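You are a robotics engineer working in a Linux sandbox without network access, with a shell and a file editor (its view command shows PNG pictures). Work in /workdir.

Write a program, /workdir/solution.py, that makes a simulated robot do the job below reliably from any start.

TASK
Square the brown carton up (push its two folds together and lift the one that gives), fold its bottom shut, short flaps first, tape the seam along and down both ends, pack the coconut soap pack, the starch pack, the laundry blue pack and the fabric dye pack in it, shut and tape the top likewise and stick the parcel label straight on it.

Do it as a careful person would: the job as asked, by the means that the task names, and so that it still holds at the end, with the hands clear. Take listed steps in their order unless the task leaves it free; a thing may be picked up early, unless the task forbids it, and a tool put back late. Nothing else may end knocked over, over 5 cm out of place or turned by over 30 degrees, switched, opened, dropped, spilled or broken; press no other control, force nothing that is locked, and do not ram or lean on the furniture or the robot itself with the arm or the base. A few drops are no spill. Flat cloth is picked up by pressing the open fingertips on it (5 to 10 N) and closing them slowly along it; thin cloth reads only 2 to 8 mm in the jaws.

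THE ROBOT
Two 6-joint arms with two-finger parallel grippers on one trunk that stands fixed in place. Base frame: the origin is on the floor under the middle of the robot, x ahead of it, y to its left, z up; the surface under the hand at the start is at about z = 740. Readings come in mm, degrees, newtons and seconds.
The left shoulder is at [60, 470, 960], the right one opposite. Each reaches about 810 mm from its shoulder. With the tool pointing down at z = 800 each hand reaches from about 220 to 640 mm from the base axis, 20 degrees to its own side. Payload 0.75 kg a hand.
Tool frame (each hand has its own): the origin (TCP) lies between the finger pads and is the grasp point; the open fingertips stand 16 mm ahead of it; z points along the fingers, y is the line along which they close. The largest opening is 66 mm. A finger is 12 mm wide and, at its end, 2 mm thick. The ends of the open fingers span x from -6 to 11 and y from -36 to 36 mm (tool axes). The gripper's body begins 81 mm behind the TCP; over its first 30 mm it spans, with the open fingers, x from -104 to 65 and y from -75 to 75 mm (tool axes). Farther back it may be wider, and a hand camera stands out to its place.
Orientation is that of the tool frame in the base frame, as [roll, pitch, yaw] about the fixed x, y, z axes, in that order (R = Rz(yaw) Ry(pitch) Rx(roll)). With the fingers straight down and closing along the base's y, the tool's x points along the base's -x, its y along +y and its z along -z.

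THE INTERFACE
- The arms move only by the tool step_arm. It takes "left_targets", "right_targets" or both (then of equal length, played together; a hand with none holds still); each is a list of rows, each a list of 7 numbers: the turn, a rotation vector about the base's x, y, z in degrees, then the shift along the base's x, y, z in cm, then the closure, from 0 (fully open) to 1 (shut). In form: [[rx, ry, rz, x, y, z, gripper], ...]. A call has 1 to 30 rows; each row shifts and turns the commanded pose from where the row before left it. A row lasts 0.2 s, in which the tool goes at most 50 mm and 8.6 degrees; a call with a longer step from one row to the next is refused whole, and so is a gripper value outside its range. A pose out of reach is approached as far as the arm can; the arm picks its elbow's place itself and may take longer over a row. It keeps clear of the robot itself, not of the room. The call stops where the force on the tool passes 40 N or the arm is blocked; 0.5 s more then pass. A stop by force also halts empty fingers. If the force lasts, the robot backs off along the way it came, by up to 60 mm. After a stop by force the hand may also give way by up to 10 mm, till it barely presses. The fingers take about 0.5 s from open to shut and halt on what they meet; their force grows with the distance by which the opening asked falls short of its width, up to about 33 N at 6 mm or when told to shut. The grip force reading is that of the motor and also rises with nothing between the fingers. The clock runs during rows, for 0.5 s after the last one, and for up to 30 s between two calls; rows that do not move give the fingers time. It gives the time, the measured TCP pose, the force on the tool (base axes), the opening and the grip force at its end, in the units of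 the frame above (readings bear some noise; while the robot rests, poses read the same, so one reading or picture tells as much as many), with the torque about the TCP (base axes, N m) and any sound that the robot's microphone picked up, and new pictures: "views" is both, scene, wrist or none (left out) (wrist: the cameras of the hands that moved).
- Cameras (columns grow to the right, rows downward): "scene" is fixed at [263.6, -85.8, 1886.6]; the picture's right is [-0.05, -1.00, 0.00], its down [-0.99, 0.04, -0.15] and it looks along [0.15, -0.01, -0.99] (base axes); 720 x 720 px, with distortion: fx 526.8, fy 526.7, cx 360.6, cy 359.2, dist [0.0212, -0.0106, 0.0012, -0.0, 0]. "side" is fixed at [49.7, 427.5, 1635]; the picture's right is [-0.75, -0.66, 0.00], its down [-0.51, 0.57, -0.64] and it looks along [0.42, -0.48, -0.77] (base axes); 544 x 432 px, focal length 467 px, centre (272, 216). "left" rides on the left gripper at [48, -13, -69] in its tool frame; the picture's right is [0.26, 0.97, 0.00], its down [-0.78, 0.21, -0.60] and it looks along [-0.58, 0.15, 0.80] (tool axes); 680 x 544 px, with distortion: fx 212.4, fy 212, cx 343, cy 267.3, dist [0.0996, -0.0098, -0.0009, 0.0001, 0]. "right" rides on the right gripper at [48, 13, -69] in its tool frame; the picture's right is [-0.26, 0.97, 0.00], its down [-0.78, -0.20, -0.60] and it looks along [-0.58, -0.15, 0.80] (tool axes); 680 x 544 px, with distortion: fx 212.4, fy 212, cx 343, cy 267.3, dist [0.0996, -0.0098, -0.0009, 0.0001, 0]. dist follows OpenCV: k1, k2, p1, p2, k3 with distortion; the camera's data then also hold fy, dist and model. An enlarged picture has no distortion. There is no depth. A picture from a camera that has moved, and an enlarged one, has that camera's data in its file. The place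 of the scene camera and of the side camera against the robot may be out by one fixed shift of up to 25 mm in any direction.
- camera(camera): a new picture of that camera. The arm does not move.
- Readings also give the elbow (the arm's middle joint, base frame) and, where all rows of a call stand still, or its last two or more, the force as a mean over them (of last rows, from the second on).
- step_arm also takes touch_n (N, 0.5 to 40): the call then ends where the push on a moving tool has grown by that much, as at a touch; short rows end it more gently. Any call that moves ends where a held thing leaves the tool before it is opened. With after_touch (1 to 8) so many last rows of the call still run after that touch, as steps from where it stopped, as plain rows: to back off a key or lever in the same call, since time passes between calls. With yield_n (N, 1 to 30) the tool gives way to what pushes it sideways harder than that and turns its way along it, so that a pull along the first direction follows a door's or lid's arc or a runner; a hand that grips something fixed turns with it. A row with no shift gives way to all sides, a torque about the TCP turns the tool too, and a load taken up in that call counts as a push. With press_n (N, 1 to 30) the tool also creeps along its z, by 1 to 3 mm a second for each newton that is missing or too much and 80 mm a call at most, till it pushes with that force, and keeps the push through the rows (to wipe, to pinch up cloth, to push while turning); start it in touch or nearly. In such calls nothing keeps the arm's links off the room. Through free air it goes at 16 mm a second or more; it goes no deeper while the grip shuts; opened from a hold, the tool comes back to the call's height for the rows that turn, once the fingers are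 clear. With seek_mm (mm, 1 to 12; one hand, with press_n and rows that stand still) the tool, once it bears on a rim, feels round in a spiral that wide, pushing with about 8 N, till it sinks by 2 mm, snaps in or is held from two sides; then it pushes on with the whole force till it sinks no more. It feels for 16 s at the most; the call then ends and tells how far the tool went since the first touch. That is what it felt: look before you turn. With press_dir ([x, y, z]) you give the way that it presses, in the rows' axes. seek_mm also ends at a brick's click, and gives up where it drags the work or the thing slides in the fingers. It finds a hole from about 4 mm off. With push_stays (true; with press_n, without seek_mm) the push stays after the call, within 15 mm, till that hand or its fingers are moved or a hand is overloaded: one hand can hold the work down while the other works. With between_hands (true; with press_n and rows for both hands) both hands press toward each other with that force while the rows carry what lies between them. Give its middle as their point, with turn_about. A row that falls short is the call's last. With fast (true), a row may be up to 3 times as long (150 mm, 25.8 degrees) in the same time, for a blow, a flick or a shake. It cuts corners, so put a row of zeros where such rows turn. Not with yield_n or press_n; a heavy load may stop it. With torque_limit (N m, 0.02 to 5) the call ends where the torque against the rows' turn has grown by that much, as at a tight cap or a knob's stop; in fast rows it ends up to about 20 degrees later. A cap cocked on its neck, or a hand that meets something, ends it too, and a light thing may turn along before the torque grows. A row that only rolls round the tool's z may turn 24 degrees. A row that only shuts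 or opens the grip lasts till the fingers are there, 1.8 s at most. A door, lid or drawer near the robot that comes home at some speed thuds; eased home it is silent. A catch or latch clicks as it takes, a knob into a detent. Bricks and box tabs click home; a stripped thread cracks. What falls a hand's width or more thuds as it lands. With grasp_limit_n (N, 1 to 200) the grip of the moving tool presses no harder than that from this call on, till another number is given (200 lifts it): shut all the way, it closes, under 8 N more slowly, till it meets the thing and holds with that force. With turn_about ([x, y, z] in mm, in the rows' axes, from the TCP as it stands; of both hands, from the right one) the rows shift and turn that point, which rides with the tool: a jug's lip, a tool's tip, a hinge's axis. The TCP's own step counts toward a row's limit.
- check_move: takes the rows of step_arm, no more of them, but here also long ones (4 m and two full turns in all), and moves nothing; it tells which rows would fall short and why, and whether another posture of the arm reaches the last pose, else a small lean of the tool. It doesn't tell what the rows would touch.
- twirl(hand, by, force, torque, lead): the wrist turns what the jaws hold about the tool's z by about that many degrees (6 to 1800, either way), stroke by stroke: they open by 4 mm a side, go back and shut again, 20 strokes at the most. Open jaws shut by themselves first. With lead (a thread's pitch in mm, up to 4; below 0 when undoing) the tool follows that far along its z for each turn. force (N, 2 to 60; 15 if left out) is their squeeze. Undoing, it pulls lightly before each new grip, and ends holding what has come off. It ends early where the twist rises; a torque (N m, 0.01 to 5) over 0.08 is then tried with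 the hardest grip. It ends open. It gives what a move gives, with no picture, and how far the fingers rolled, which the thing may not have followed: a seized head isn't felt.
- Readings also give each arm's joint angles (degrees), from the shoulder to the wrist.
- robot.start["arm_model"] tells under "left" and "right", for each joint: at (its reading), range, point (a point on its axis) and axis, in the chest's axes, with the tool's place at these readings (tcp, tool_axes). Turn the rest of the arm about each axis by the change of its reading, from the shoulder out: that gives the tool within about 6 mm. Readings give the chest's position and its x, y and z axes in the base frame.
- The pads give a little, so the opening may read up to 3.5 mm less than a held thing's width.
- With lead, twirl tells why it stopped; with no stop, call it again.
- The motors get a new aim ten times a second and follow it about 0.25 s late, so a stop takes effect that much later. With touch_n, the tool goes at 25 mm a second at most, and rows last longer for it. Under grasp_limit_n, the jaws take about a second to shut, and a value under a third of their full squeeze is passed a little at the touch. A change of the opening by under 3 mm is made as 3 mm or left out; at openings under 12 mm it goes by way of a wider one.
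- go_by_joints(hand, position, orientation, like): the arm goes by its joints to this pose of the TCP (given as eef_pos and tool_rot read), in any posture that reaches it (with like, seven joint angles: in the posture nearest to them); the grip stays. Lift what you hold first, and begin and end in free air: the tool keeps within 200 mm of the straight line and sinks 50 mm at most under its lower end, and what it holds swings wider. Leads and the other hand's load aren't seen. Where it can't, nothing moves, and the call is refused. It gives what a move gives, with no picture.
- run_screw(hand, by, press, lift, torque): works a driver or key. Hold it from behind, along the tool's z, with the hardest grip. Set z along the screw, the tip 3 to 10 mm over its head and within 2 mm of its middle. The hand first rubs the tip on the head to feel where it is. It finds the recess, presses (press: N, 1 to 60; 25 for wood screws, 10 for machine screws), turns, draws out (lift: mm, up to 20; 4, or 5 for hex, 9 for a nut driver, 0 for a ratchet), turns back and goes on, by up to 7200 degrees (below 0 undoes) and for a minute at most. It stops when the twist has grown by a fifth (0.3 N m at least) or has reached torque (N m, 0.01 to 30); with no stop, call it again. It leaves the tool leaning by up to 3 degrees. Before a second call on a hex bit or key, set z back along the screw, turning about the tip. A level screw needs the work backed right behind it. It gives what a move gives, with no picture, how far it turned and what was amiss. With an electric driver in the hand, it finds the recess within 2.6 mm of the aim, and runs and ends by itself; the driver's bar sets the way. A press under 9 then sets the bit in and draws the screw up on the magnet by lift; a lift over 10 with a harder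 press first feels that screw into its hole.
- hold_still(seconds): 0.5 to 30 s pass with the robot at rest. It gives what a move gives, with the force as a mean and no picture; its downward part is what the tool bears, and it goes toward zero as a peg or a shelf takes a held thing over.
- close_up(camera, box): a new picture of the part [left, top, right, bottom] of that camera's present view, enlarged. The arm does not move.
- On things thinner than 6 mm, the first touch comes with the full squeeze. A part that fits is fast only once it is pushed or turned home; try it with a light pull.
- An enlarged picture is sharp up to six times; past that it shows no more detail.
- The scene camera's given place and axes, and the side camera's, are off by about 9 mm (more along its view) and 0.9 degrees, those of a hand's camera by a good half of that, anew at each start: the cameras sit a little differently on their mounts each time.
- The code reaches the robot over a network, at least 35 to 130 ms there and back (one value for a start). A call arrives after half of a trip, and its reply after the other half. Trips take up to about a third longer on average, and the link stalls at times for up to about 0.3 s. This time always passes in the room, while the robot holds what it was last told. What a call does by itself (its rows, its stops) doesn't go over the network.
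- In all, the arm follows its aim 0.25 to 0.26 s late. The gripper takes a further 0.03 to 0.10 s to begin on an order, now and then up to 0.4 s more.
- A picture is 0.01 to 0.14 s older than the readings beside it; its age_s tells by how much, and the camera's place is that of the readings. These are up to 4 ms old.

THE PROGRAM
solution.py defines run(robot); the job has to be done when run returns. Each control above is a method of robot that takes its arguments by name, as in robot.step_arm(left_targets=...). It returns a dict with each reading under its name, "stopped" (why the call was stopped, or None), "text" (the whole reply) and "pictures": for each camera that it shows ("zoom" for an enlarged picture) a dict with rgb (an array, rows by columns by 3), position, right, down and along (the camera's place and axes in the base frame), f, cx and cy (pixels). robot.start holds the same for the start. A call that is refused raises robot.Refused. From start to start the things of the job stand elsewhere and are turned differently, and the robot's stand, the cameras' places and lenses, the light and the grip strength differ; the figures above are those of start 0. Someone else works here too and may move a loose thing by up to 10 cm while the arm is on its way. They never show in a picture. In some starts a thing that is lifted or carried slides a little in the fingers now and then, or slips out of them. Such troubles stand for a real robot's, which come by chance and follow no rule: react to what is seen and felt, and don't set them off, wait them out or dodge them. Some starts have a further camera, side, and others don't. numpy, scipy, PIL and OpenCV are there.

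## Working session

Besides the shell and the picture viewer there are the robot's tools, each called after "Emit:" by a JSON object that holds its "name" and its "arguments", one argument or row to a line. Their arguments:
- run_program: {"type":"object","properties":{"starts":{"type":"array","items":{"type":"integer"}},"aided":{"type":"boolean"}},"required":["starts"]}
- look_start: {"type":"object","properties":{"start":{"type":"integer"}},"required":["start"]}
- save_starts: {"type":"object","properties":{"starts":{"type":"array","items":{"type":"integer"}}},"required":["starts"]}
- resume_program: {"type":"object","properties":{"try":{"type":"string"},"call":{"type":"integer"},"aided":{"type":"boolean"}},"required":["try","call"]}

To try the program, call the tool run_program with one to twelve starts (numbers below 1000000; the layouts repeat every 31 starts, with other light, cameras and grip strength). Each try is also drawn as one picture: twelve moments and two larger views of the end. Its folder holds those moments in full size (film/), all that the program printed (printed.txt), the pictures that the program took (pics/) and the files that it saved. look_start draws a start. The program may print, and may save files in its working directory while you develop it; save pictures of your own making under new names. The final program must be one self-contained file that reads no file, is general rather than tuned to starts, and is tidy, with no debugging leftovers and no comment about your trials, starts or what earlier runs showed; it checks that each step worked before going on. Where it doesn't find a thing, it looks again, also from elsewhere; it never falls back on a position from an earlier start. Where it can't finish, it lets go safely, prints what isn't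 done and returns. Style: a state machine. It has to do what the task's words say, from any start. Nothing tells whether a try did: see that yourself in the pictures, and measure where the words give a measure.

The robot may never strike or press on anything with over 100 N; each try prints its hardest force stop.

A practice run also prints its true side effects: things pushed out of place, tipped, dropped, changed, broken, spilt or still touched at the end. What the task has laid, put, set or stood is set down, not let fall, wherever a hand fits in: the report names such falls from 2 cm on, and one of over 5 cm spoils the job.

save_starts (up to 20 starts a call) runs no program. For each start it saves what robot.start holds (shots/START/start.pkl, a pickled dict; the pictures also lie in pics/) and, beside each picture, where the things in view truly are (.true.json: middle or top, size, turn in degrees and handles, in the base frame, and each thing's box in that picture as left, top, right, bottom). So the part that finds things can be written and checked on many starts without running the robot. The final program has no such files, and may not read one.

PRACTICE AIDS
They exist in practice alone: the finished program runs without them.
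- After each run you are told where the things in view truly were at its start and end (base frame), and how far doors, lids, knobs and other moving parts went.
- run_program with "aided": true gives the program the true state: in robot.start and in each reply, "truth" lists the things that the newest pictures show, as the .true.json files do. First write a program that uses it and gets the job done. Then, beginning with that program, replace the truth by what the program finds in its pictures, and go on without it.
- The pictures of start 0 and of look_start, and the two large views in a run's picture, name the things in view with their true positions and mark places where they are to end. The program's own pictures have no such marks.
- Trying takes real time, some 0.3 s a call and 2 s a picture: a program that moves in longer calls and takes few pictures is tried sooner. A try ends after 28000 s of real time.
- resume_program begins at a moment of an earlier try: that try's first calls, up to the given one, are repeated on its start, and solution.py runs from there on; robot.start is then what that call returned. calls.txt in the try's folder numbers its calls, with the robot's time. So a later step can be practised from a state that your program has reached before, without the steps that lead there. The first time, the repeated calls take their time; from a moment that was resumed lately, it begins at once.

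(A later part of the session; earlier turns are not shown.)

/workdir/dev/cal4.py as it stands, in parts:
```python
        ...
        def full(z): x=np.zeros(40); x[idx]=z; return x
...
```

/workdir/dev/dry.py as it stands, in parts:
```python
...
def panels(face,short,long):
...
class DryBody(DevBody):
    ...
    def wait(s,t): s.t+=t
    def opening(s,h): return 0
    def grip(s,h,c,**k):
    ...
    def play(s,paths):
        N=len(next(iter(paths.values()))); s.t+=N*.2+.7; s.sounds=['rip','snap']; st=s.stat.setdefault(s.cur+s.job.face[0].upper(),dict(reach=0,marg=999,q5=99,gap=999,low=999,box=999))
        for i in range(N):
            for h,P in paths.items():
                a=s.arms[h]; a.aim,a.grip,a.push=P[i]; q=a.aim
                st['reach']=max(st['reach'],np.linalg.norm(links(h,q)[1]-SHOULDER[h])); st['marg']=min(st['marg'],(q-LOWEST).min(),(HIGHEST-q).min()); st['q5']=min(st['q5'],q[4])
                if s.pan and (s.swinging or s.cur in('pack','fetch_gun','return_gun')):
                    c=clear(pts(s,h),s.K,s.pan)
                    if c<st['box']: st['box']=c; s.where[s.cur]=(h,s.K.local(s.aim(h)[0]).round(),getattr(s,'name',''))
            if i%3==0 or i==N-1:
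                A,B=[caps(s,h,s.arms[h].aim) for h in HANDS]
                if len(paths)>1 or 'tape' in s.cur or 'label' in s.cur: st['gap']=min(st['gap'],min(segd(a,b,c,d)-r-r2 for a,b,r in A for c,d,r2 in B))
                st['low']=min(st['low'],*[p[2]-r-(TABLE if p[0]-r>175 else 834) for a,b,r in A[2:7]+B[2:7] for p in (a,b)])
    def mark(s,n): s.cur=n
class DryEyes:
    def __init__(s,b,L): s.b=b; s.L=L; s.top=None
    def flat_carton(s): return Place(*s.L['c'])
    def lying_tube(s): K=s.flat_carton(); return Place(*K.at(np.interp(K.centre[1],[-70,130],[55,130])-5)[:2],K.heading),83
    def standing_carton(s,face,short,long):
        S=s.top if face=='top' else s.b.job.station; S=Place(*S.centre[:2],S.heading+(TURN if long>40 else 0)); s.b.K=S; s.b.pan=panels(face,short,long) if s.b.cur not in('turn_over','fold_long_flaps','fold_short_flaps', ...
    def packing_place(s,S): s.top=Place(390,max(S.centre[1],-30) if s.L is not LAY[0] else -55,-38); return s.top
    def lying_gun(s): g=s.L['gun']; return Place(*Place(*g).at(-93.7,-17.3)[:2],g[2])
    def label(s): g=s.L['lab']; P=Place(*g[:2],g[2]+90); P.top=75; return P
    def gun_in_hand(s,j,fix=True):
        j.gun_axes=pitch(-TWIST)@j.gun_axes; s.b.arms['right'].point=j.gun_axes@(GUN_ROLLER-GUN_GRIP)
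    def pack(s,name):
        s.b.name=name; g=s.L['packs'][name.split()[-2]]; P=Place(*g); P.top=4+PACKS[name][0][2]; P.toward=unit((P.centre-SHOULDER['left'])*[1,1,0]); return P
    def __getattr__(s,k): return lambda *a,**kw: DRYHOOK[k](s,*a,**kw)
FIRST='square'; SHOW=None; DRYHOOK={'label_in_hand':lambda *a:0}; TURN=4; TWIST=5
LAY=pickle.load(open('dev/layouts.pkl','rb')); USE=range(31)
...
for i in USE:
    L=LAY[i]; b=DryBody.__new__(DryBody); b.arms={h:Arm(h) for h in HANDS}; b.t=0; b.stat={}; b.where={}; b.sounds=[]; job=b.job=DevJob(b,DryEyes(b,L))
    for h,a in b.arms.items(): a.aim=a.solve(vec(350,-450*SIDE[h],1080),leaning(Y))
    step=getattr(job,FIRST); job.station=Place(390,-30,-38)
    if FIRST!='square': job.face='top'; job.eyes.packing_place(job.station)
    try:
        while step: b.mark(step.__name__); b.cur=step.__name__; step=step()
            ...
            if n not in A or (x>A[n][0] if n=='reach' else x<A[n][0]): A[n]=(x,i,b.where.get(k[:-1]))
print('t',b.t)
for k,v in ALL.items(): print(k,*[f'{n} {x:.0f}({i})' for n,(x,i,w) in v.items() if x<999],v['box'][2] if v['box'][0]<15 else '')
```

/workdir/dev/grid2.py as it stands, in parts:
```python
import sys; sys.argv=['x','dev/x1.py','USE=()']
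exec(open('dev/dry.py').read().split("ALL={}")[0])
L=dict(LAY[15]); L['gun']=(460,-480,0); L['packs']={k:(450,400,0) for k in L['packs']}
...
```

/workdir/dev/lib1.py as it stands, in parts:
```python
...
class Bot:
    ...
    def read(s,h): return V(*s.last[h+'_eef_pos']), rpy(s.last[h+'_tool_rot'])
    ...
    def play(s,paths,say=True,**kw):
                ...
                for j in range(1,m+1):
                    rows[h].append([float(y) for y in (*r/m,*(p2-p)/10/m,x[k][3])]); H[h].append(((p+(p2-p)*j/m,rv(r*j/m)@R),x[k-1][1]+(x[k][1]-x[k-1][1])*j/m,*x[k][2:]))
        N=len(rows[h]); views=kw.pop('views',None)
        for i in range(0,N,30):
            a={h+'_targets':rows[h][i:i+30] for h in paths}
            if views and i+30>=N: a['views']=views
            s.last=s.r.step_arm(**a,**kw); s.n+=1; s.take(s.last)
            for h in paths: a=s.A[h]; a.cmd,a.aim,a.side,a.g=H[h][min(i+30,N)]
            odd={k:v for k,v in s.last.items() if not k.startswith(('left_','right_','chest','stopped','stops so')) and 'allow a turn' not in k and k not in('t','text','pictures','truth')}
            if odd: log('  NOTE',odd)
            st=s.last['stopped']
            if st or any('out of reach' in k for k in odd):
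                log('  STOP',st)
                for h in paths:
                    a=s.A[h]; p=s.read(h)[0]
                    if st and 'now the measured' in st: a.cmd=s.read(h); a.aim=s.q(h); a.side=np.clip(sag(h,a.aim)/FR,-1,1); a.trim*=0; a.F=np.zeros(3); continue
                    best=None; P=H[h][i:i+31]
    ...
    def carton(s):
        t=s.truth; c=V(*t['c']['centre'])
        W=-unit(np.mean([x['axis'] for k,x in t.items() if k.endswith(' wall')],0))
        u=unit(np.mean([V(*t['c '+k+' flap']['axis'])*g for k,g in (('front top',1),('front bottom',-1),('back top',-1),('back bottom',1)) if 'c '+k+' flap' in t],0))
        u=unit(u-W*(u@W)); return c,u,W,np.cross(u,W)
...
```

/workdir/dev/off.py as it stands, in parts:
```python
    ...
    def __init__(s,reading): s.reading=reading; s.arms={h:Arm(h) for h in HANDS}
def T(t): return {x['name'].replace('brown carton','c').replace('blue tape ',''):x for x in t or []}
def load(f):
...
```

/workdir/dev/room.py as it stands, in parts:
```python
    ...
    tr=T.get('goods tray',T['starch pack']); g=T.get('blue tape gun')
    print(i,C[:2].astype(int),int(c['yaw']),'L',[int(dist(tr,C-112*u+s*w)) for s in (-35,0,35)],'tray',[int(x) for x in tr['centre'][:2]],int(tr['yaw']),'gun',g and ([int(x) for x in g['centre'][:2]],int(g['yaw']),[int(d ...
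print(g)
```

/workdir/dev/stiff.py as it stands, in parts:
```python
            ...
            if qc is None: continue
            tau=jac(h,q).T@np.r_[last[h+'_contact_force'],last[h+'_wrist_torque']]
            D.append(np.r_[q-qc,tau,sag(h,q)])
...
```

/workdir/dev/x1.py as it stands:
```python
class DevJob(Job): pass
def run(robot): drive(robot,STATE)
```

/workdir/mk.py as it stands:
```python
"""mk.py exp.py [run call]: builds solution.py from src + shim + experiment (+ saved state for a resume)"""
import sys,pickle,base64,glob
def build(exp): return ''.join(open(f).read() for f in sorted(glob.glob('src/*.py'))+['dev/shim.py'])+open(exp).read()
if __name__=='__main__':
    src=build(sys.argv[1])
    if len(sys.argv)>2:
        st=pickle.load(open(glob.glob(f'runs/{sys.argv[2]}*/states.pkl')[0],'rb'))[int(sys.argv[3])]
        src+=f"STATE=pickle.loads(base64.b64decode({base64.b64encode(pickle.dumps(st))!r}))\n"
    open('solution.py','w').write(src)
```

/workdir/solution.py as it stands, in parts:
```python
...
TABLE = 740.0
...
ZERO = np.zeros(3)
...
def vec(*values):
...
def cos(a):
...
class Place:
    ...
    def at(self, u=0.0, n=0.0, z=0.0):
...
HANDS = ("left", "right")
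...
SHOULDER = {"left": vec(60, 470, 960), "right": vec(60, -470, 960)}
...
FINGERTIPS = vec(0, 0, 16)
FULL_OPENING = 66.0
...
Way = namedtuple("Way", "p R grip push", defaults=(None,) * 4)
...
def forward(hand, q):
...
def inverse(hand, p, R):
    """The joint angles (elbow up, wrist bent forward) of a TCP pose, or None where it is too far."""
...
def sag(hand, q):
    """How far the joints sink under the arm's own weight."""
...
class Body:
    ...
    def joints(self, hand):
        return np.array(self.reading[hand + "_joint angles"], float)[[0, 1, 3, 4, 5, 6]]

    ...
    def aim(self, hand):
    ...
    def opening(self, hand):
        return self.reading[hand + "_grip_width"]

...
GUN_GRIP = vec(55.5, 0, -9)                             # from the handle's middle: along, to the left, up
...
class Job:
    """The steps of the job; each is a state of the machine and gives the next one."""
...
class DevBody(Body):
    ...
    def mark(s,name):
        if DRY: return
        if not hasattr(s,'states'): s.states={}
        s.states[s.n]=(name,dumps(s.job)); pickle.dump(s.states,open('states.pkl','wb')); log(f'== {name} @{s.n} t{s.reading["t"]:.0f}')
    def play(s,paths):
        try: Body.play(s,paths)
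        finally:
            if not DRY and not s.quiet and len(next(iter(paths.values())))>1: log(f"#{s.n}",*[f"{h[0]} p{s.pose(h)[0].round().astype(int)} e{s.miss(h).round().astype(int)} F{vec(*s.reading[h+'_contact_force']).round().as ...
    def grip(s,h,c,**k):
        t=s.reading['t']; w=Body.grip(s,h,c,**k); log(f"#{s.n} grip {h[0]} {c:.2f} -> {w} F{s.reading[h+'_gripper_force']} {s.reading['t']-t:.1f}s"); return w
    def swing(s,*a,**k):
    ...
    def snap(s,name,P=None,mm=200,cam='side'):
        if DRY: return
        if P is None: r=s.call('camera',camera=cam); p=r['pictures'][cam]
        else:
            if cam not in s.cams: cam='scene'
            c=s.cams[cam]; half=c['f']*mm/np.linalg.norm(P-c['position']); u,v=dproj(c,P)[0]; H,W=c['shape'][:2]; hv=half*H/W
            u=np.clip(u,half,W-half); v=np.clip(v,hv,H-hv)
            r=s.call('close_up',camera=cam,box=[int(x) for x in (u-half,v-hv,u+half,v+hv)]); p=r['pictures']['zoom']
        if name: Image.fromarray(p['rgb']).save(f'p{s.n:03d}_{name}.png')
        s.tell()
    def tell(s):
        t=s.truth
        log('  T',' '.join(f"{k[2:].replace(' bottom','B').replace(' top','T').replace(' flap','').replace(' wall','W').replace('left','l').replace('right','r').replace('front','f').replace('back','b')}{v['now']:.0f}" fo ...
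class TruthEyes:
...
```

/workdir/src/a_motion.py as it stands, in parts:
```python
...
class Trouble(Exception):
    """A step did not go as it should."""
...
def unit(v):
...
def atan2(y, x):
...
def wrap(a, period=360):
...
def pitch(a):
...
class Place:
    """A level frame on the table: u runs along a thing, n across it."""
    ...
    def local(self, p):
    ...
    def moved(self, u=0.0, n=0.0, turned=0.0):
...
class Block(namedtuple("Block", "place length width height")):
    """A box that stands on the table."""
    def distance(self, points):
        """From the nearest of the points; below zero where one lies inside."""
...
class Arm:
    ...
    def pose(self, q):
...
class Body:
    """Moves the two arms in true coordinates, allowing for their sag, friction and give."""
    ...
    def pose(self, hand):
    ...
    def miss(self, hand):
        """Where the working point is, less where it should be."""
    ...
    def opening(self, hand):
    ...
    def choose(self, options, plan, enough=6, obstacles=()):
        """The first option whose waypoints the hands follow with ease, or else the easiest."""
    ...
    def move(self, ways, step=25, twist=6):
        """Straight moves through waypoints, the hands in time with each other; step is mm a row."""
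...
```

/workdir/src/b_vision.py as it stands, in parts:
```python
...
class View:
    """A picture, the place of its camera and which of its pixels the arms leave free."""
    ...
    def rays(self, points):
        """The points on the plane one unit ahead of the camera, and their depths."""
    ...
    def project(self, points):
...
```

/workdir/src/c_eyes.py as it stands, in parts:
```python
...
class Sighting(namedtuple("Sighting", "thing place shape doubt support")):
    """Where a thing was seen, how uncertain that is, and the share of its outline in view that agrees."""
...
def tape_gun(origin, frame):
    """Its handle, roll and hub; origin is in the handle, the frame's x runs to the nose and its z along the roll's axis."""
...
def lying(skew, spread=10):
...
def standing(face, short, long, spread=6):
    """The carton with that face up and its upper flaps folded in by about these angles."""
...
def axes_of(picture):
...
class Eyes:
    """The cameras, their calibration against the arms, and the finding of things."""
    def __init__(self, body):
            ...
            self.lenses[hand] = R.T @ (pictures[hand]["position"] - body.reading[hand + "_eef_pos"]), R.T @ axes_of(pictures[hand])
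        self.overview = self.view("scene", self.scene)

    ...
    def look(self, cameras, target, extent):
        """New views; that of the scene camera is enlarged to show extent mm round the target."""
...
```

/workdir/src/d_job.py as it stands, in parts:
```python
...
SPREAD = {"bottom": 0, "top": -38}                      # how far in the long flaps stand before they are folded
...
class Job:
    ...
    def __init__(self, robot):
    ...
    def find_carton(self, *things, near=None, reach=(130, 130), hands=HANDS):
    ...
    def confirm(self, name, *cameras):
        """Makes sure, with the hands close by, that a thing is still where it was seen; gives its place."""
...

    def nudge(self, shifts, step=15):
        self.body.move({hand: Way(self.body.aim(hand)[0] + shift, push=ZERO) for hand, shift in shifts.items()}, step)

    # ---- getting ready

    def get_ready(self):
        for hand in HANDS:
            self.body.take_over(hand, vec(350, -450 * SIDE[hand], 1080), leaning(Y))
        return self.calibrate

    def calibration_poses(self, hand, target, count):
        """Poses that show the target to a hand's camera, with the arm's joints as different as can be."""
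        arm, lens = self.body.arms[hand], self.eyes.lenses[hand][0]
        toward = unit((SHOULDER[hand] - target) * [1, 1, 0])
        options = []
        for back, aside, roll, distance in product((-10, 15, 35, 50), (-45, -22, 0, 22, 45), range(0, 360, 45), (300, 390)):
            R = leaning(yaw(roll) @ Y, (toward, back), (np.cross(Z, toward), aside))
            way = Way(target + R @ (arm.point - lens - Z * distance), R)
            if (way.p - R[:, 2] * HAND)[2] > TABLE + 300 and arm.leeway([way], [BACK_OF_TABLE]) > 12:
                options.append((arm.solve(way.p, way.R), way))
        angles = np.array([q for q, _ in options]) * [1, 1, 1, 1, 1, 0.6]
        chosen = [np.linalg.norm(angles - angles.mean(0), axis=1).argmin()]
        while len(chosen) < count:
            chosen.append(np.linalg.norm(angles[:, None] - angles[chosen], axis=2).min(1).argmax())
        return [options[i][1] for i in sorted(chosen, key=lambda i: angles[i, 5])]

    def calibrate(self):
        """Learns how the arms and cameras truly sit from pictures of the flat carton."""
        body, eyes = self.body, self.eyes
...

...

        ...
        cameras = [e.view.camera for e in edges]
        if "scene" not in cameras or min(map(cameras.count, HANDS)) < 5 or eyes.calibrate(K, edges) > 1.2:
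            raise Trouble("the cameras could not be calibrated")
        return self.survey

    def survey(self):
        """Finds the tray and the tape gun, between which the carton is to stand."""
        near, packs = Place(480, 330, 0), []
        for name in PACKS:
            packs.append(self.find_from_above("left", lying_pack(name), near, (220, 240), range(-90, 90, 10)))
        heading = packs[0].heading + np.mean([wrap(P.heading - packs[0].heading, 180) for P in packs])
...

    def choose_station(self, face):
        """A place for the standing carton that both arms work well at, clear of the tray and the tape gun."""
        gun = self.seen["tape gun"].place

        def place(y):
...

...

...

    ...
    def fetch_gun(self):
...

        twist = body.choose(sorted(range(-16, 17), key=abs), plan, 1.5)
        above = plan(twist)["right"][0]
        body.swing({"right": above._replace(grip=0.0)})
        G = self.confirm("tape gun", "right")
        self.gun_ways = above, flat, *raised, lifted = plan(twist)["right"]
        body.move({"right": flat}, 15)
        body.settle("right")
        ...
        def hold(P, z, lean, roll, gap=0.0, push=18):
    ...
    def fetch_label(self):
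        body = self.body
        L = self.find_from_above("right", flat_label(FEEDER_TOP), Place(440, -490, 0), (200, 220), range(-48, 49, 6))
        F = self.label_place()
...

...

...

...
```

```bash
cd /workdir && cp -r dev dev_bak1 && python3 - <<'E'
import re
s=open('src/d_job.py').read()
s=s.replace('''        if "scene" not in cameras or min(map(cameras.count, HANDS)) < 5 or eyes.calibrate(K, edges) > 1.2:
            raise Trouble("the cameras could not be calibrated")
        return self.survey
''','''        if "scene" not in cameras or min(map(cameras.count, HANDS)) < 5:
            raise Trouble("the cameras did not see enough of the carton")
        left_over, K = eyes.calibrate(K, edges)
        if left_over > 1.2:
            raise Trouble("the cameras do not agree on the carton")
        self.seen["carton"] = self.seen["carton"]._replace(place=K)
        return self.survey
''')
s=s.replace('''        twist = body.choose(sorted(range(-16, 17), key=abs), plan, 1.5)
        above = plan(twist)["right"][0]
        body.swing({"right": above._replace(grip=0.0)})
        G = self.confirm("tape gun", "right")
        self.gun_ways = above, flat, *raised, lifted = plan(twist)["right"]
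''','''        twists = sorted(range(-16, 17), key=abs)
        body.swing({"right": plan(body.choose(twists, plan, 1.5))["right"][0]._replace(grip=0.0)})
        G = self.confirm("tape gun", "right")
        self.gun_ways = above, flat, *raised, lifted = plan(body.choose(twists, plan, 1.5))["right"]
''')
s=s.replace('''    def nudge(self, shifts, step=15):
        self.body.move({hand: Way(self.body.aim(hand)[0] + shift, push=ZERO) for hand, shift in shifts.items()}, step)
''','''    def nudge(self, shifts, step=15):
        self.body.move({hand: Way(self.body.aim(hand)[0] + shift, push=ZERO) for hand, shift in shifts.items()}, step)

    def withdraw(self, *hands):
        """Backs hands off along their fingers and lifts them clear of the work."""
        body = self.body
        for hand in hands:
            p, R = body.aim(hand)
            toward = unit((SHOULDER[hand] - p) * [1, 1, 0])

            def plan(pull):
                back = p - R[:, 2] * 35 + toward * pull / 5
                return {hand: [Way(back, R, push=ZERO), Way(back + Z * (TABLE + 270 - back[2]) + toward * pull, R)]}

            if p[2] < TABLE + 230:
                body.move(plan(body.choose((0, 30, 60, 100, 150), plan, 0.5)), 15)

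    def let_go(self, *hands):
        """Opens whatever the hands pinch and takes them away."""
        for hand in hands:
            arm = self.body.arms[hand]
            arm.weight = 0.0
            if arm.grip == 1 and self.body.opening(hand) > 2:
                self.body.grip(hand, max(0.0, 1 - (self.body.opening(hand) + 18) / FULL_OPENING))
            arm.point = FINGERTIPS
        self.withdraw(*hands)
''')
s=s.rstrip('\n')+'''

    # ---- after a trouble

    def recover(self, failed):
        """Takes the hands out of the work, looks at the carton and gives the state to go on from."""
        if failed in (self.hold_flaps, self.start_tape) and self.body.opening("right") > 15:
            self.withdraw("right", "left")
            self.find_carton(standing(self.face, 88, 53, 12), hands=["left"])
            return self.hold_flaps
        if failed in (self.tape_seam, self.cut_tape, self.return_gun, self.lay_label):
            return None
        self.let_go(*HANDS)
        if failed in (self.hold_flaps, self.start_tape, self.fetch_gun):
            self.find_carton(standing(self.face, 88, 53, 12))
            return self.fetch_gun
        if failed in (self.square, self.stand_up):
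            seen = self.find_carton(lying(FLAT, 0.2), lying(20), lying(50), lying(83), standing("bottom", 0, 0, 3))
            return self.fold_short_flaps if len(seen.shape) > 1 else self.stand_up if seen.shape[0] > 70 else self.square
        if failed in (self.fold_short_flaps, self.fold_long_flaps):
            self.find_carton(*[standing(self.face, short, SPREAD[self.face], 15) for short in (0, 45, 85)])
            return self.fold_short_flaps
        if failed in (self.turn_over, self.spread_flaps, self.pack, self.fetch_label, self.press_label):
            self.find_carton(self.seen["carton"].thing)
        return failed
'''
open('src/d_job.py','w').write(s)
open('src/e_machine.py','w').write('''

def work(job, state):
    """Runs the states; after a trouble it recovers, up to three times a state."""
    troubles, failed = Counter(), None
    while state:
        try:
            state, failed = job.recover(failed) if failed else state(), None
        except Trouble as trouble:
            print(f"{state.__name__}: {trouble}")
            key = state.__name__, job.face, len(job.packed)
            troubles[key] += 1
            if troubles[key] > 3:
                return
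            failed = state
''')
E
cat > dev/shim.py <<'E'


# ================= dev shim
import pickle, re, time, base64, io, traceback
from PIL import Image
np.set_printoptions(precision=1,suppress=True,linewidth=160)
DRY=False
def log(*a):
    s=re.sub(r'\[ ','[',re.sub(r'  +',' ',' '.join(str(x) for x in a)))
    if DRY: DRYLOG.append(s); return
    with open('log.txt','a') as f: print(s,file=f)
GL=globals()
def light(t):
    try: return ('T',t.name,[type(c.cell_contents).__name__ for c in t.model.__closure__ or []])
    except Exception: return None
THINGS={}
def remember(f):
    def g(*a,**k):
        t=f(*a,**k); THINGS[id(t)]=(f.__name__,a,k,t); return t
    g.__name__=f.__name__; return g
for _n in ('lying','standing','lying_pack','flat_label'): GL[_n]=remember(GL[_n])
class Pk(pickle.Pickler):
    def persistent_id(s,o):
        if isinstance(o,Thing): return ('thing',)+THINGS[id(o)][:3] if id(o) in THINGS else ('name',[k for k,v in GL.items() if v is o][0])
        if isinstance(o,type) and GL.get(o.__name__) is o: return ('name',o.__name__)
class Upk(pickle.Unpickler):
    def persistent_load(s,n): return GL[n[1]] if n[0]=='name' else GL[n[1]](*n[2],**n[3])
def dumps(o): f=io.BytesIO(); Pk(f).dump(o); return f.getvalue()
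def brief(r): return {k:v for k,v in r.items() if k.startswith(('left_','right_')) or k=='t'}
class DevBody(Body):
    n=0; truth={}; job=None; quiet=False
    def __getstate__(s): return {k:v for k,v in s.__dict__.items() if k not in('robot','reading','states')}
    def call(s,control,**a):
        r=Body.call(s,control,**a); s.n+=1; s.take(r)
        odd={k:v for k,v in r.items() if not k.startswith(('left_','right_','chest','stops so')) and 'allow a turn' not in k and k not in('t','text','pictures','truth') and v}
        if odd: log(f'  NOTE#{s.n}',str(odd)[:200])
        return r
    def take(s,r):
        if r.get('truth'): s.truth={**s.truth,**{t['name'].replace('brown carton','c').replace('blue tape ',''):dict(t,n=s.n) for t in r['truth']}}
    def mark(s,name):
        if DRY: return
        if not hasattr(s,'states'): s.states={}
        s.states[s.n]=(name,dumps(s.job)); pickle.dump(s.states,open('states.pkl','wb')); log(f'== {name} @{s.n} t{s.reading["t"]:.0f}')
    def play(s,paths):
        try: Body.play(s,paths)
        finally:
            if not DRY and not s.quiet and len(next(iter(paths.values())))>1: log(f"#{s.n}",*[f"{h[0]} p{s.pose(h)[0].round().astype(int)} e{s.miss(h).round().astype(int)} F{vec(*s.reading[h+'_contact_force']).round().astype(int)} g{s.opening(h):.0f}" for h in paths if np.linalg.norm(s.miss(h))>0 ])
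    def grip(s,h,c,**k):
        t=s.reading['t']; w=Body.grip(s,h,c,**k); log(f"#{s.n} grip {h[0]} {c:.2f} -> {w} F{s.reading[h+'_gripper_force']} {s.reading['t']-t:.1f}s"); return w
    def swing(s,*a,**k):
        was=s.quiet; s.quiet=True
        try: Body.swing(s,*a,**k)
        finally: s.quiet=was
    def snap(s,name,P=None,mm=260):
        if DRY: return
        e=s.job.eyes; was=e.keep; e.keep=False; v=e.look(['scene'],vec(400,-30,830) if P is None else P,mm)[0]; e.keep=was
        Image.fromarray(np.clip(v.rgb,0,255).astype('u1')).save(f'p{s.n:03d}_{name}.png'); s.tell()
    def flaps(s): return ' '.join(f"{k[2:].replace(' bottom','B').replace(' top','T').replace(' flap','').replace(' wall','W').replace('left','l').replace('right','r').replace('front','f').replace('back','b')}{v['now']:.0f}" for k,v in sorted(s.truth.items()) if 'now' in v and abs(v['now'])>4 and s.n-v['n']<4)
    def tell(s):
        t=s.truth
        if t: log('  T',s.flaps(),*[(n,[int(x) for x in t[n]['centre']],t[n].get('yaw'),t[n].get('tilt')) for n in ('c','gun') if n in t])
    def frame(s):
        t=s.truth; c=vec(*t['c']['centre']); t={k:v for k,v in t.items() if t['c']['n']-v['n']<3}
        W=-unit(np.mean([x['axis'] for k,x in t.items() if k.endswith(' wall')],0))
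        u=unit(np.mean([vec(*t['c '+k+' flap']['axis'])*g for k,g in (('front top',1),('front bottom',-1),('back top',-1),('back bottom',1)) if 'c '+k+' flap' in t],0))
        skew=np.mean([t[k]['now'] if 'left' in k or 'right' in k else 180-t[k]['now'] for k in t if k.endswith(' wall')])
        u=unit(u-W*(u@W)); return c,u,W,np.cross(u,W),skew
    def true_place(s,thing):
        t=s.truth
        if thing.name=='carton':
            if len(thing.usual)==1: return Place(*t['c']['centre'][:2],t['c']['yaw'])
            c,u,w,n,skew=s.frame(); return Place(*(c+n*76.75+u*75*cos(skew))[:2],wrap(atan2(u[1],u[0])+45,180)-45)
        if thing.name=='tape gun': return Place(*t['gun']['handles'][0][:2],t['gun']['yaw'])
        if thing.name=='label': return Place(*t['parcel label']['centre'][:2],t['parcel label']['yaw']+90)
        return Place(*t[thing.name]['centre'][:2],t[thing.name]['yaw'])
class DevEyes(Eyes):
    keep=True
    def __getstate__(s):
        d=dict(s.__dict__); d['scene']=dict(s.scene,rgb=s.scene['rgb'].shape); del d['overview']; return d
    def view(s,camera,picture):
        v=Eyes.view(s,camera,picture); b=s.body
        if s.keep and not DRY and picture is not s.scene:
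            Image.fromarray(picture['rgb']).save(f'L{b.n:03d}_{camera}.png')
            with open('looks.pkl','ab') as f: pickle.dump((b.n,camera,{k:x for k,x in picture.items() if k!='rgb'},brief(b.reading),b.truth),f)
        return v
    def tell(s,tag,g):
        b=s.body; err=''
        try:
            T=b.true_place(g.thing); err=f"err {T.local(g.place.centre)[:2]} {wrap(g.place.heading-T.heading,180):.1f}"+(' | '+b.flaps() if g.thing.name=='carton' else '')
        except Exception: pass
        log(f"  {tag}#{b.n} {g.thing.name[:7]} {g.place.centre[:2].round().astype(int)} {g.place.heading:.0f} {np.round(g.shape).astype(int) if len(g.shape) else ''} s{g.support:.2f} d{g.doubt:.1f}",err)
    def locate(s,*a):
        s.inner=True; g=Eyes.locate(s,*a); s.inner=False; s.tell('see',g); return g
    def refine(s,*a):
        g=Eyes.refine(s,*a)
        if not getattr(s,'inner',0): s.tell('conf',g)
        return g
    def calibrate(s,K,edges):
        r=Eyes.calibrate(s,K,edges); log(f'  cal {r[0]:.2f} n{len(edges)}',*[(a.offset,a.shift) for a in s.body.arms.values()],s.scene_error); return r
    def gun_in_hand(s,hold):
        r=Eyes.gun_in_hand(s,hold); b=s.body; tr=''
        if 'gun' in b.truth and b.truth['gun']['n']==b.n:
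            t=b.truth['gun']; p,R=b.pose('right'); p=p-R@b.arms['right'].point; H=R.T@(vec(*t['handles'][0])-p); d=R.T@(vec(*t['centre'])-vec(*t['handles'][0]))
            tr=f"true {H} {atan2(d[2],d[0]):.1f} side {atan2(d[1],np.hypot(d[0],d[2]))+10.5:.1f}"
        log(f'  inhand#{b.n}',r and f"{r[0]} {atan2(r[1][2,0],r[1][0,0]):.1f} side {90-np.degrees(np.arccos(r[1][1,0])):.1f}",tr); return r
Body_,Eyes_=Body,Eyes
def boot(robot,state):
    if state:
        name,job=state[0],Upk(io.BytesIO(state[1])).load(); b=job.body; b.robot=robot; b.reading=robot.start; e=job.eyes
        e.scene['rgb']=np.zeros(e.scene['rgb'],'u1'); e.overview=e.view('scene',e.scene); return job,name
    job=DevJob.__new__(DevJob); b=DevBody(robot); b.job=job; b.take(robot.start); e=DevEyes(b)
    GL['Body'],GL['Eyes']=lambda r:b,lambda x:e
    try: job.__init__(robot)
    finally: GL['Body'],GL['Eyes']=Body_,Eyes_
    return job,'get_ready'
class Stop(Exception): pass
def drive(robot,state,until=None,first=None):
    job,name=boot(robot,state); b=job.body
    def marked(f):
        def g(self,*a):
            b.mark(f.__name__ if not a else f'{f.__name__}:{a[0].__name__}')
            if until and until(self,f.__name__): raise Stop
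            try: return f(self,*a)
            except Trouble as e:
                log('TROUBLE',f.__name__,e); b.snap('trouble',mm=330); raise
        g.__name__=f.__name__; return g
    for n in STATES: setattr(DevJob,n,marked(getattr(DevJob,n)))
    name=first or name
    try: work(job,job.recover(getattr(job,name[8:])) if name.startswith('recover:') else getattr(job,name))
    except Stop: pass
    except Exception: log('CRASH',traceback.format_exc()[-600:])
    b.mark('end'); b.snap('end',mm=200); return job
STATES='get_ready calibrate survey square stand_up fold_short_flaps fold_long_flaps fetch_gun hold_flaps start_tape tape_seam cut_tape return_gun turn_over spread_flaps pack fetch_label lay_label press_label recover'.split()
STATE=None
E
cat dev/x1.py
```

```text
class DevJob(Job): pass
def run(robot): drive(robot,STATE)
```

```bash
cd /workdir && python3 - <<'E'
s=open('dev/dry.py').read()
i=s.index('class DryEyes'); j=s.index("FIRST='square'")
s=s[:i]+'''S0=pickle.load(open('shots/0/start.pkl','rb'))
class DryEyes:
    def __init__(s,b,L):
        s.b=b; s.L=L; s.lenses={}
        for h in HANDS:
            R=Rotation.from_euler('xyz',S0[h+'_tool_rot'],degrees=True).as_matrix(); s.lenses[h]=R.T@(S0['pictures'][h]['position']-S0[h+'_eef_pos']),R.T@axes_of(S0['pictures'][h])
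    def look(s,cams,*a): s.b.pics+=len(cams); return [namedtuple('V','camera')(c) for c in cams]
    def sight_flat(s,v,K): return namedtuple('E','view')(v)
    def calibrate(s,K,e): return .5,K
    def refine(s,views,thing,place,shape,*a): return Sighting(thing,place,shape,.1,1)
    def gun_in_hand(s,hold): G=pitch(-TWIST)@hold[1] if s.b.cur=='fetch_gun' else hold[1]; return G@-GUN_GRIP,G
    def locate(s,views,things,near,reach,turns):
        b=s.b; t=things[0]; L=s.L; shape=np.array(t.usual)
        if t.name=='carton':
            if len(shape)==1: P=Place(*L['c']) if shape[0]<5 else near.moved(-5)
            else:
                P=b.job.station.moved(turned=TURN if shape[1]>40 else 0); b.K=P; b.pan=panels(b.job.face,shape[2],shape[1])
        elif t.name=='tape gun': P=Place(*L['gun']).moved(-93.7,-17.3)
        elif t.name=='label': P=Place(*L['lab'][:2],L['lab'][2]+90)
        else: b.name=t.name; P=Place(*L['packs'][t.name.split()[-2]])
        return Sighting(t,P,shape,.1,1)
'''+s[j:]
s=s.replace("FIRST='square'","FIRST='calibrate'").replace("DRYHOOK={'label_in_hand':lambda *a:0}; ","")
s=s.replace("b.sounds=[]; job=b.job=DevJob(b,DryEyes(b,L))","b.sounds=[]; b.pics=0; e=DryEyes(b,L); GL['Body'],GL['Eyes']=lambda r:b,lambda x:e; job=b.job=DevJob(None); GL['Body']=Body_")
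s=s.replace('''    step=getattr(job,FIRST); job.station=Place(390,-30,-38)
    if FIRST!='square': job.face='top'; job.eyes.packing_place(job.station)
''','''    step=getattr(job,FIRST)
''')
s=s.replace("def opening(s,h): return 0","def opening(s,h): return 22 if s.arms[h].weight else 0")
s=s.replace("if s.pan and (s.swinging or s.cur in('pack','fetch_gun','return_gun')):","if s.pan and (s.swinging and not s.stale() or s.cur in('pack','fetch_gun','return_gun')):")
s=s.replace("    def mark(s,n): s.cur=n","    def mark(s,n): s.cur=n; s.moves=0\n    def move(s,*a,**k): s.moves+=1; Body_.move(s,*a,**k)\n    def stale(s): return s.moves>0 and s.cur in('turn_over','fold_long_flaps','fold_short_flaps','spread_flaps','cut_tape')")
s=s.replace("print('t',b.t)","print('t',b.t,'pics',b.pics)").replace("Body.swing","Body_.swing")
open('dev/dry.py','w').write(s)
E
time python3 dev/dry.py dev/x1.py 2>&1 | tail -50
```

```text
25 fold_long_flaps bottom fabric dye pack the right arm can't go straight to [ 356.   -3. 1008.]
t 792.4999999999999 pics 128
calibrateB reach 597(12) marg 12(23) q5 20(1) gap 671(0) low 86(5) 
surveyB reach 525(0) marg 35(0) q5 80(0) low 303(0) 
squareB reach 592(20) marg 10(1) q5 14(25) gap 213(7) low 49(11) 
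stand_upB reach 570(7) marg 7(11) q5 21(11) gap 441(28) low 11(22) 
fold_short_flapsB reach 600(9) marg 20(9) q5 41(25) gap -4(25) low 164(25) box 3(25) ('left', array([-126.,   92.,  260.]), 'fabric dye pack')
fold_long_flapsB reach 600(9) marg 13(25) q5 34(25) gap 23(9) low 210(0) box 37(1) 
fetch_gunB reach 537(30) marg 2(11) q5 11(19) low 86(9) box 29(23) 
hold_flapsB reach 509(0) marg 38(0) q5 31(9) low 199(0) box 42(9) 
start_tapeB reach 579(9) marg 8(11) q5 41(0) gap 87(1) low 199(0) box 0(1) ('right', array([106., -30., 168.]), 'fabric dye pack')
tape_seamB reach 559(9) marg 38(0) q5 26(9) gap 17(14) low 199(0) 
cut_tapeB reach 570(9) marg 22(9) q5 45(8) gap 12(18) low 139(8) 
return_gunB reach 577(9) marg 2(11) q5 11(19) gap 477(9) low 84(1) box -2(0) ('right', array([ 73.,  -0., 149.]), 'fabric dye pack')
turn_overB reach 576(0) marg 8(0) q5 36(9) gap 151(0) low 60(0) box 48(0) 
turn_overT reach 551(0) marg 30(0) q5 42(9) gap 253(0) low 222(0) 
spread_flapsT reach 572(9) marg 25(9) q5 19(9) gap 51(0) low 158(1) box 29(9) 
packT reach 589(0) marg 4(24) q5 14(21) gap 450(9) low 59(0) box -0(0) ('left', array([-136.,  155.,  162.]), 'starch pack')
fold_short_flapsT reach 602(9) marg 12(9) q5 47(0) gap 3(20) low 111(9) box 27(1) 
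fold_long_flapsT reach 578(9) marg 12(9) q5 22(9) gap 23(9) low 137(0) box 49(9) 
fetch_gunT reach 537(30) marg 2(11) q5 11(19) low 86(9) box 41(20) 
hold_flapsT reach 488(0) marg 32(0) q5 26(9) low 125(9) box 50(9) 
start_tapeT reach 548(9) marg 8(11) q5 38(9) gap 97(1) low 125(9) box 6(1) ('right', array([106., -30., 168.]), 'fabric dye pack')
tape_seamT reach 530(9) marg 32(0) q5 14(9) gap 17(20) low 125(9) 
cut_tapeT reach 549(9) marg 20(9) q5 29(0) gap 12(14) low 66(1) 
return_gunT reach 543(9) marg 2(11) q5 11(19) gap 475(9) low 84(1) box -2(14) ('right', array([ 73.,  -0., 149.]), 'fabric dye pack')
fetch_labelT reach 495(0) marg 4(6) q5 21(6) gap 438(0) low 12(6) box 209(18) 
lay_labelT reach 575(0) marg 15(9) q5 32(8) gap 19(9) low 46(8) box 65(8) 
press_labelT reach 547(0) marg 24(0) q5 33(9) gap 321(20) low 153(0) box 25(9) 
real	1m10.728s
user	1m9.584s
sys	0m0.190s
```

```bash
cd /workdir && cat > /tmp/st.py <<'E'
import sys; sys.path.insert(0,'.')
import mk; exec(mk.build('dev/x1.py'))
LAY=pickle.load(open('dev/layouts.pkl','rb'))
for i,L in LAY.items() if isinstance(LAY,dict) else enumerate(LAY):
    j=Job.__new__(Job); packs=[Place(*p) for p in L['packs'].values()]
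    j.tray=Block(Place(*np.mean([P.centre[:2] for P in packs],0),packs[0].heading),*TRAY); G=Place(*L['gun']).moved(-93.7,-17.3)
    j.seen={'tape gun':Sighting(None,G,0,0,0)}
    S,T=j.choose_station('bottom'),j.choose_station('top')
    rim=lambda S:np.array([S.at(u, n) for u in np.linspace(-114, 114, 13) for n in (-79, 0, 79)])
    print(i,'c',L['c'],'gun',G.centre[:2].round(),G.heading,'tray',j.tray.place.centre[:2].round(),j.tray.place.heading,'S',S.centre[1],round(S.heading),'T',T.centre[1],'d',round(j.tray.distance(rim(S))),round(Block(S, 227, 157, 200).distance(np.array([G.at(GUN_GRIP[0]), G.at(GUN_ROLL[0])]))))
E
python3 /tmp/st.py | sed 's/\.0//g; s/\. / /g; s/\.\]/]/g'
```

```text
0 c (407, -59, -99) gun [ 374 -422] -3 tray [424 242] 37 S -46 -39 T -36 d 18 247
1 c (471, -69, -98) gun [ 399 -447] 12.673657510783523 tray [514 257] -145 S -40 -39 T -16 d 80 264
2 c (475, 11, -94) gun [ 392 -322] -10 tray [540 343] 84 S -40 -39 T -16 d 155 161
3 c (416, -8, -86) gun [ 332 -344] -6.91961405300705 tray [573 248] -168 S -40 -39 T -16 d 100 182
4 c (446, 40, -90) gun [ 357 -331] 0 tray [572 336] 55 S -40 -39 T -16 d 197 160
5 c (453, 85, -94) gun [ 343 -300] 2.406955622480549 tray [513 367] -153 S -40 -39 T -16 d 159 128
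6 c (423, 54, -92) gun [ 372 -310] -7.153321113048638 tray [509 353] -6 S -40 -39 T -16 d 181 145
7 c (472, 19, -84) gun [ 410 -330] 1.4398398093209024 tray [463 350] -64 S -40 -39 T -16 d 132 162
8 c (421, 91, -83) gun [ 330 -266] 2.3560209558141474 tray [524 339] -170 S -28 -37 T -16 d 137 106
9 c (430, 148, -87) gun [ 331 -211] -4 tray [490 452] -90 S 12 -34 T 10 d 188 106
10 c (446, 90, -90) gun [ 366 -279] 0 tray [438 393] 162 S -40 -39 T -16 d 219 107
11 c (497, 38, -121) gun [ 423 -334] 14.269838378474482 tray [619 355] 38 S -40 -39 T -16 d 225 157
12 c (427, -72, -73) gun [ 339 -426] 3.5508608398986556 tray [527 257] 144 S -40 -39 T -16 d 145 250
13 c (423, 9, -109) gun [ 372 -357] -2.777157216613539 tray [482 266] -179 S -40 -39 T -16 d 77 187
14 c (446, 140, -90) gun [ 357 -232] 0 tray [576 455] 131 S 0 -34 T -2 d 279 106
15 c (446, -10, -90) gun [ 357 -381] 0 tray [455 274] -34 S -40 -39 T -16 d 117 210
16 c (407, -42, -92) gun [ 345 -437] -0.3503565747636385 tray [546 284] 127 S -40 -39 T -16 d 150 266
17 c (414, -10, -83) gun [ 340 -357] -6.941964934874929 tray [460 284] 127 S -40 -39 T -16 d 97 194
18 c (467, 72, -87) gun [ 380 -273] 1 tray [610 386] -105 S -34 -38 T -16 d 232 107
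19 c (427, -65, -98) gun [ 337 -419] -3 tray [541 252] -69 S -40 -39 T -16 d 98 252
20 c (425, 113, -79) gun [ 355 -219] -5.38994955666943 tray [537 419] -113 S 8 -34 T 6 d 206 106
21 c (418, -16, -96) gun [ 359 -361] -443690300110197 tray [413 285] 127 S -40 -39 T -16 d 67 193
22 c (395, 77, -95) gun [ 378 -291] -1.7742935625352938 tray [472 409] 103 S -40 -39 T -16 d 177 120
23 c (425, 93, -76) gun [ 343 -264] 2.957671588184127 tray [564 362] 167 S -28 -37 T -16 d 208 106
24 c (390, -56, -103) gun [ 364 -419] 7 tray [577 243] -35 S -40 -39 T -16 d 161 240
25 c (395, 128, -65) gun [ 356 -203] 0 tray [530 467] -170 S 20 -34 T 20 d 217 98
26 c (446, -10, -90) gun [ 345 -374] 7.513352869552592 tray [413 272] -62 S -40 -39 T -16 d 43 191
27 c (496, 90, -90) gun [ 407 -282] 0 tray [520 366] 77 S -40 -39 T -16 d 174 117
28 c (436, 77, -101) gun [ 408 -313] 14 tray [500 410] -178 S -40 -39 T -16 d 219 133
29 c (446, 40, -90) gun [ 353 -329] -0.25088057159778576 tray [497 380] -10 S -40 -39 T -16 d 214 158
30 c (472, 40, -88) gun [ 422 -301] -3.5396332077019306 tray [554 357] 142 S -40 -39 T -16 d 242 143
```

```bash
cd /workdir && cat > dev/fake.py <<'E'
"""smoke test of solution.py with a kinematic robot and a scripted, rendered world: python3 dev/fake.py [start]"""
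import sys,os,json,glob
st=int(sys.argv[1]) if len(sys.argv)>1 else 15
W='/workdir'; exec(open(W+'/solution.py').read()); LAY=pickle.load(open(W+'/dev/layouts.pkl','rb'))[st]
os.makedirs('/tmp/fake',exist_ok=True); os.chdir('/tmp/fake'); [os.remove(f) for f in glob.glob('*')]
Rot=Rotation; WORLD={}; PAINT={BROWN:(170,125,80),BLUE:(40,80,170),GREEN:(120,170,120),YELLOW:(200,180,60),RED:(180,50,50),WHITE:(250,250,250),None:(60,60,60)}
class Robot:
    class Refused(Exception): pass
    def __init__(s):
        s.start=pickle.load(open(f'{W}/shots/{st}/start.pkl','rb')); s.start.pop('truth',0)
        s.P={h:(np.array(s.start[h+'_eef_pos']),Rot.from_euler('xyz',s.start[h+'_tool_rot'],degrees=True).as_matrix()) for h in HANDS}; s.t=0
        s.lens={h:(s.P[h][1].T@(s.start['pictures'][h]['position']-s.P[h][0]),s.P[h][1].T@axes_of(s.start['pictures'][h])) for h in HANDS}
        for p in s.start['pictures'].values(): p['rgb']=np.full_like(p['rgb'],150)
    def rep(s,pics={}):
        r=dict(t=s.t,stopped=None,text='',pictures=pics,heard='rip, snap' if CUR[0] in('start_tape','cut_tape') else None)
        for h,(p,R) in s.P.items():
            q=inverse(h,p,R); w={'stand_up':3,'pack':48,'fetch_label':0,'lay_label':0}.get(CUR[0],22)
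            r.update({h+'_eef_pos':list(p),h+'_tool_rot':list(Rot.from_matrix(R).as_euler('xyz',degrees=True)),h+'_joint angles':list(np.insert(q+sag(h,q),2,0)),h+'_contact_force':[0,0,0],h+'_wrist_torque':[0,0,0],h+'_grip_width':w,h+'_gripper_force':0})
        return r
    def go_by_joints(s,hand,position,orientation,like=None): s.P[hand]=np.array(position),Rot.from_euler('xyz',orientation,degrees=True).as_matrix(); return s.rep()
    def step_arm(s,left_targets=None,right_targets=None,**k):
        json.dumps([left_targets,right_targets,k])
        for h,rows in (('left',left_targets),('right',right_targets)):
            for r in rows or []:
                assert np.linalg.norm(r[:3])<=8.6 and np.linalg.norm(r[3:6])<=5 and 0<=r[6]<=1 and len(rows)<=30
                p,R=s.P[h]; s.P[h]=p+np.array(r[3:6])*10,Rot.from_rotvec(r[:3],degrees=True).as_matrix()@R
        s.t+=.2*len(left_targets or right_targets)+.6; return s.rep()
    def hold_still(s,seconds): s.t+=seconds; return s.rep()
    def draw(s,c):
        c['rgb']=np.full(c['rgb'].shape,150,'u1'); v=View('',c,c['position'],axes_of(c))
        for parts in WORLD.values():
            for col,V in parts:
                V=(V[:,None]+(V-V[:,None])*vec(0,.25,.5)[:,None,None,None]).reshape(-1,3); V=V[v.rays(V)[1]>10]
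                if len(V)>2: cv2.fillConvexPoly(c['rgb'],cv2.convexHull((v.project(V)*8).astype(np.int32)),PAINT[col],shift=3)
        return c
    def camera(s,camera):
        c=dict(s.start['pictures'][camera])
        if camera in HANDS:
            q=inverse(camera,*s.P[camera]); p,R=forward(camera,q+sag(camera,q)); c['position']=p+R@s.lens[camera][0]; c['right'],c['down'],c['along']=(R@s.lens[camera][1]).T
        return s.rep({camera:s.draw(c)})
    def close_up(s,camera,box):
        json.dumps(box); c=dict(s.start['pictures'][camera]); k=720/(box[2]-box[0]); c.pop('dist',0); c.pop('fy',0)
        c.update(f=c['f']*k,cx=(c['cx']-box[0])*k,cy=(c['cy']-box[1])*k,rgb=np.zeros((720,720,3))); return s.rep({'zoom':s.draw(c)})
CUR=['']; _mark=DevBody.mark
def mark(s,n): CUR[0]=n; _mark(s,n)
DevBody.mark=mark; _find=Job.find; _check=Job.check_gun
def find(s,things,near,*a):
    t=things[0]; shape=np.array(t.usual)
    if t.name=='carton': P=(Place(*LAY['c']) if shape[0]<5 else near.moved(-5)) if len(shape)==1 else s.station.moved(turned=4 if shape[1]>40 else 0)
    elif t.name=='tape gun': P=Place(*LAY['gun']).moved(-93.7,-17.3)
    elif t.name=='label': P=Place(*LAY['lab'][:2],LAY['lab'][2]+90)
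    else: P=Place(*LAY['packs'][t.name.split()[-2]])
    WORLD[t.name]=t.model(P,shape); return _find(s,things,near,*a)
def check(s):
    p,R=s.body.pose('right'); p=p-R@s.body.arms['right'].point; G=R@s.gun_axes; WORLD['tape gun']=tape_gun(p-G@GUN_GRIP,G); _check(s); del WORLD['tape gun']
Job.find=find; Job.check_gun=check
t0=time.time(); run(Robot()); L=open('log.txt').read().splitlines()
print(*[l[:150] for l in L if l.startswith(('TROU','CRASH')) or len(sys.argv)>2 and l.startswith(('==','  see','  conf','  cal','  inh'))],sep='\n'); print(*L[-8:],sep='\n'); print('cpu',time.time()-t0)
E
python3 mk.py dev/x1.py && python3 dev/fake.py 15 v 2>&1 | tail -120
```

```text
calibrate: the cameras did not see enough of the carton
calibrate: the cameras did not see enough of the carton
calibrate: the cameras did not see enough of the carton
calibrate: the cameras did not see enough of the carton
== get_ready @0 t0
== calibrate @2 t0
TROUBLE calibrate the cameras did not see enough of the carton
== recover:calibrate @43 t93
== calibrate @43 t93
TROUBLE calibrate the cameras did not see enough of the carton
== recover:calibrate @83 t183
== calibrate @83 t183
TROUBLE calibrate the cameras did not see enough of the carton
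== recover:calibrate @123 t273
== calibrate @123 t273
TROUBLE calibrate the cameras did not see enough of the carton
== end @163 t363
TROUBLE calibrate the cameras did not see enough of the carton
== recover:calibrate @123 t273
== calibrate @123 t273
 see#124 carton [446 -9] -90 [2] s1.00 d0.2 
 conf#143 carton [446 -10] -90 [2] s1.00 d0.2 
 conf#162 carton [446 -10] -90 [2] s1.00 d0.2 
TROUBLE calibrate the cameras did not see enough of the carton
== end @163 t363
cpu 8.268360614776611
```

```bash
cd /workdir && ls /tmp/fake | head -30 | tr '\n' ' '; python3 mont.py v/a.png 5 280 $(ls /tmp/fake/L0[0-2]*.png | head -10)
```

```text
L004_scene.png L005_scene.png L007_left.png L009_left.png L011_left.png L013_left.png L015_left.png L017_left.png L019_left.png L021_left.png L023_scene.png L026_right.png L028_right.png L030_right.png L032_right.png L034_right.png L036_right.png L038_right.png L040_right.png L042_scene.png L044_scene.png L045_scene.png L047_left.png L049_left.png L051_left.png L053_left.png L055_left.png L057_left.png L059_left.png L061_left.png 
```

View /workdir/v/a.png

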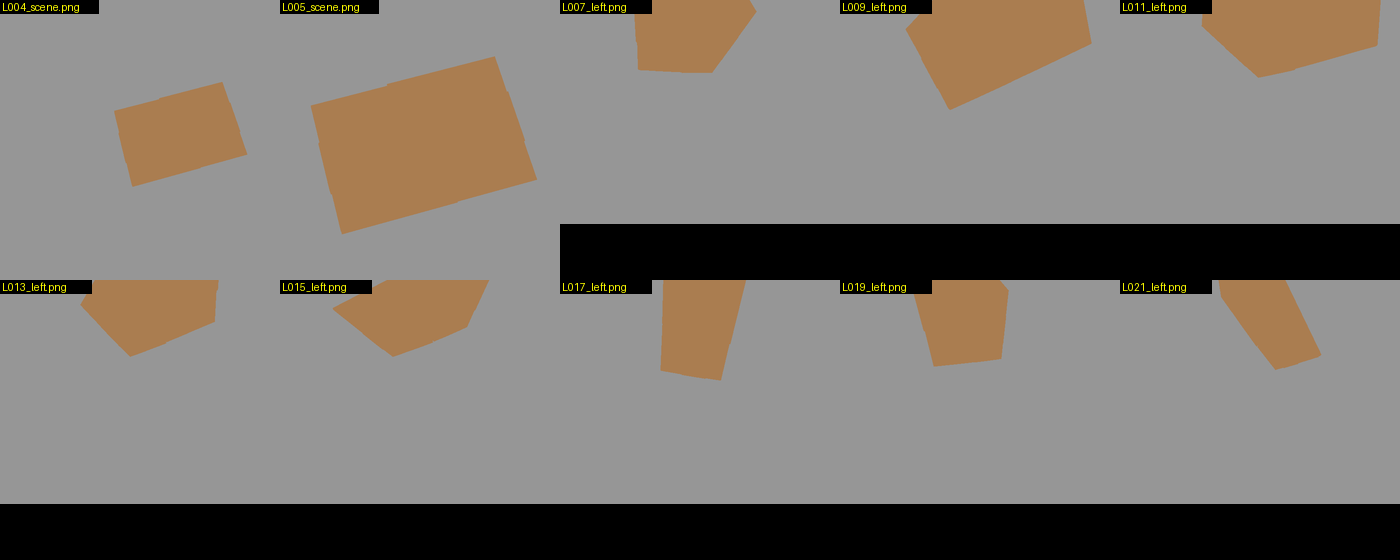

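```bash
cd /workdir && sed -i "s/        c=dict(s.start\['pictures'\]\[camera\])$/        c=dict(s.start['pictures'][camera]); c.pop('dist',0)/" dev/fake.py && sed -i "s/l.startswith(('==','  see','  conf','  cal','  inh'))/l.startswith((' see',' conf',' cal',' inh'))/" dev/fake.py && python3 dev/fake.py 15 v 2>&1 | tail -70 | cut -c1-130
```

```text
calibrate: the cameras did not see enough of the carton
calibrate: the cameras did not see enough of the carton
calibrate: the cameras did not see enough of the carton
calibrate: the cameras did not see enough of the carton
 see#4 carton [446 -9] -90 [2] s1.00 d0.2 
 conf#23 carton [446 -10] -90 [2] s1.00 d0.2 
 conf#42 carton [446 -10] -90 [2] s1.00 d0.2 
TROUBLE calibrate the cameras did not see enough of the carton
 see#44 carton [446 -9] -90 [2] s1.00 d0.2 
 conf#63 carton [446 -10] -90 [2] s1.00 d0.2 
 conf#82 carton [446 -10] -90 [2] s1.00 d0.2 
TROUBLE calibrate the cameras did not see enough of the carton
 see#84 carton [446 -9] -90 [2] s1.00 d0.2 
 conf#103 carton [446 -10] -90 [2] s1.00 d0.2 
 conf#122 carton [446 -10] -90 [2] s1.00 d0.2 
TROUBLE calibrate the cameras did not see enough of the carton
 see#124 carton [446 -9] -90 [2] s1.00 d0.2 
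 conf#143 carton [446 -10] -90 [2] s1.00 d0.2 
 conf#162 carton [446 -10] -90 [2] s1.00 d0.2 
TROUBLE calibrate the cameras did not see enough of the carton
TROUBLE calibrate the cameras did not see enough of the carton
== recover:calibrate @123 t273
== calibrate @123 t273
 see#124 carton [446 -9] -90 [2] s1.00 d0.2 
 conf#143 carton [446 -10] -90 [2] s1.00 d0.2 
 conf#162 carton [446 -10] -90 [2] s1.00 d0.2 
TROUBLE calibrate the cameras did not see enough of the carton
== end @163 t363
cpu 6.464688301086426
```

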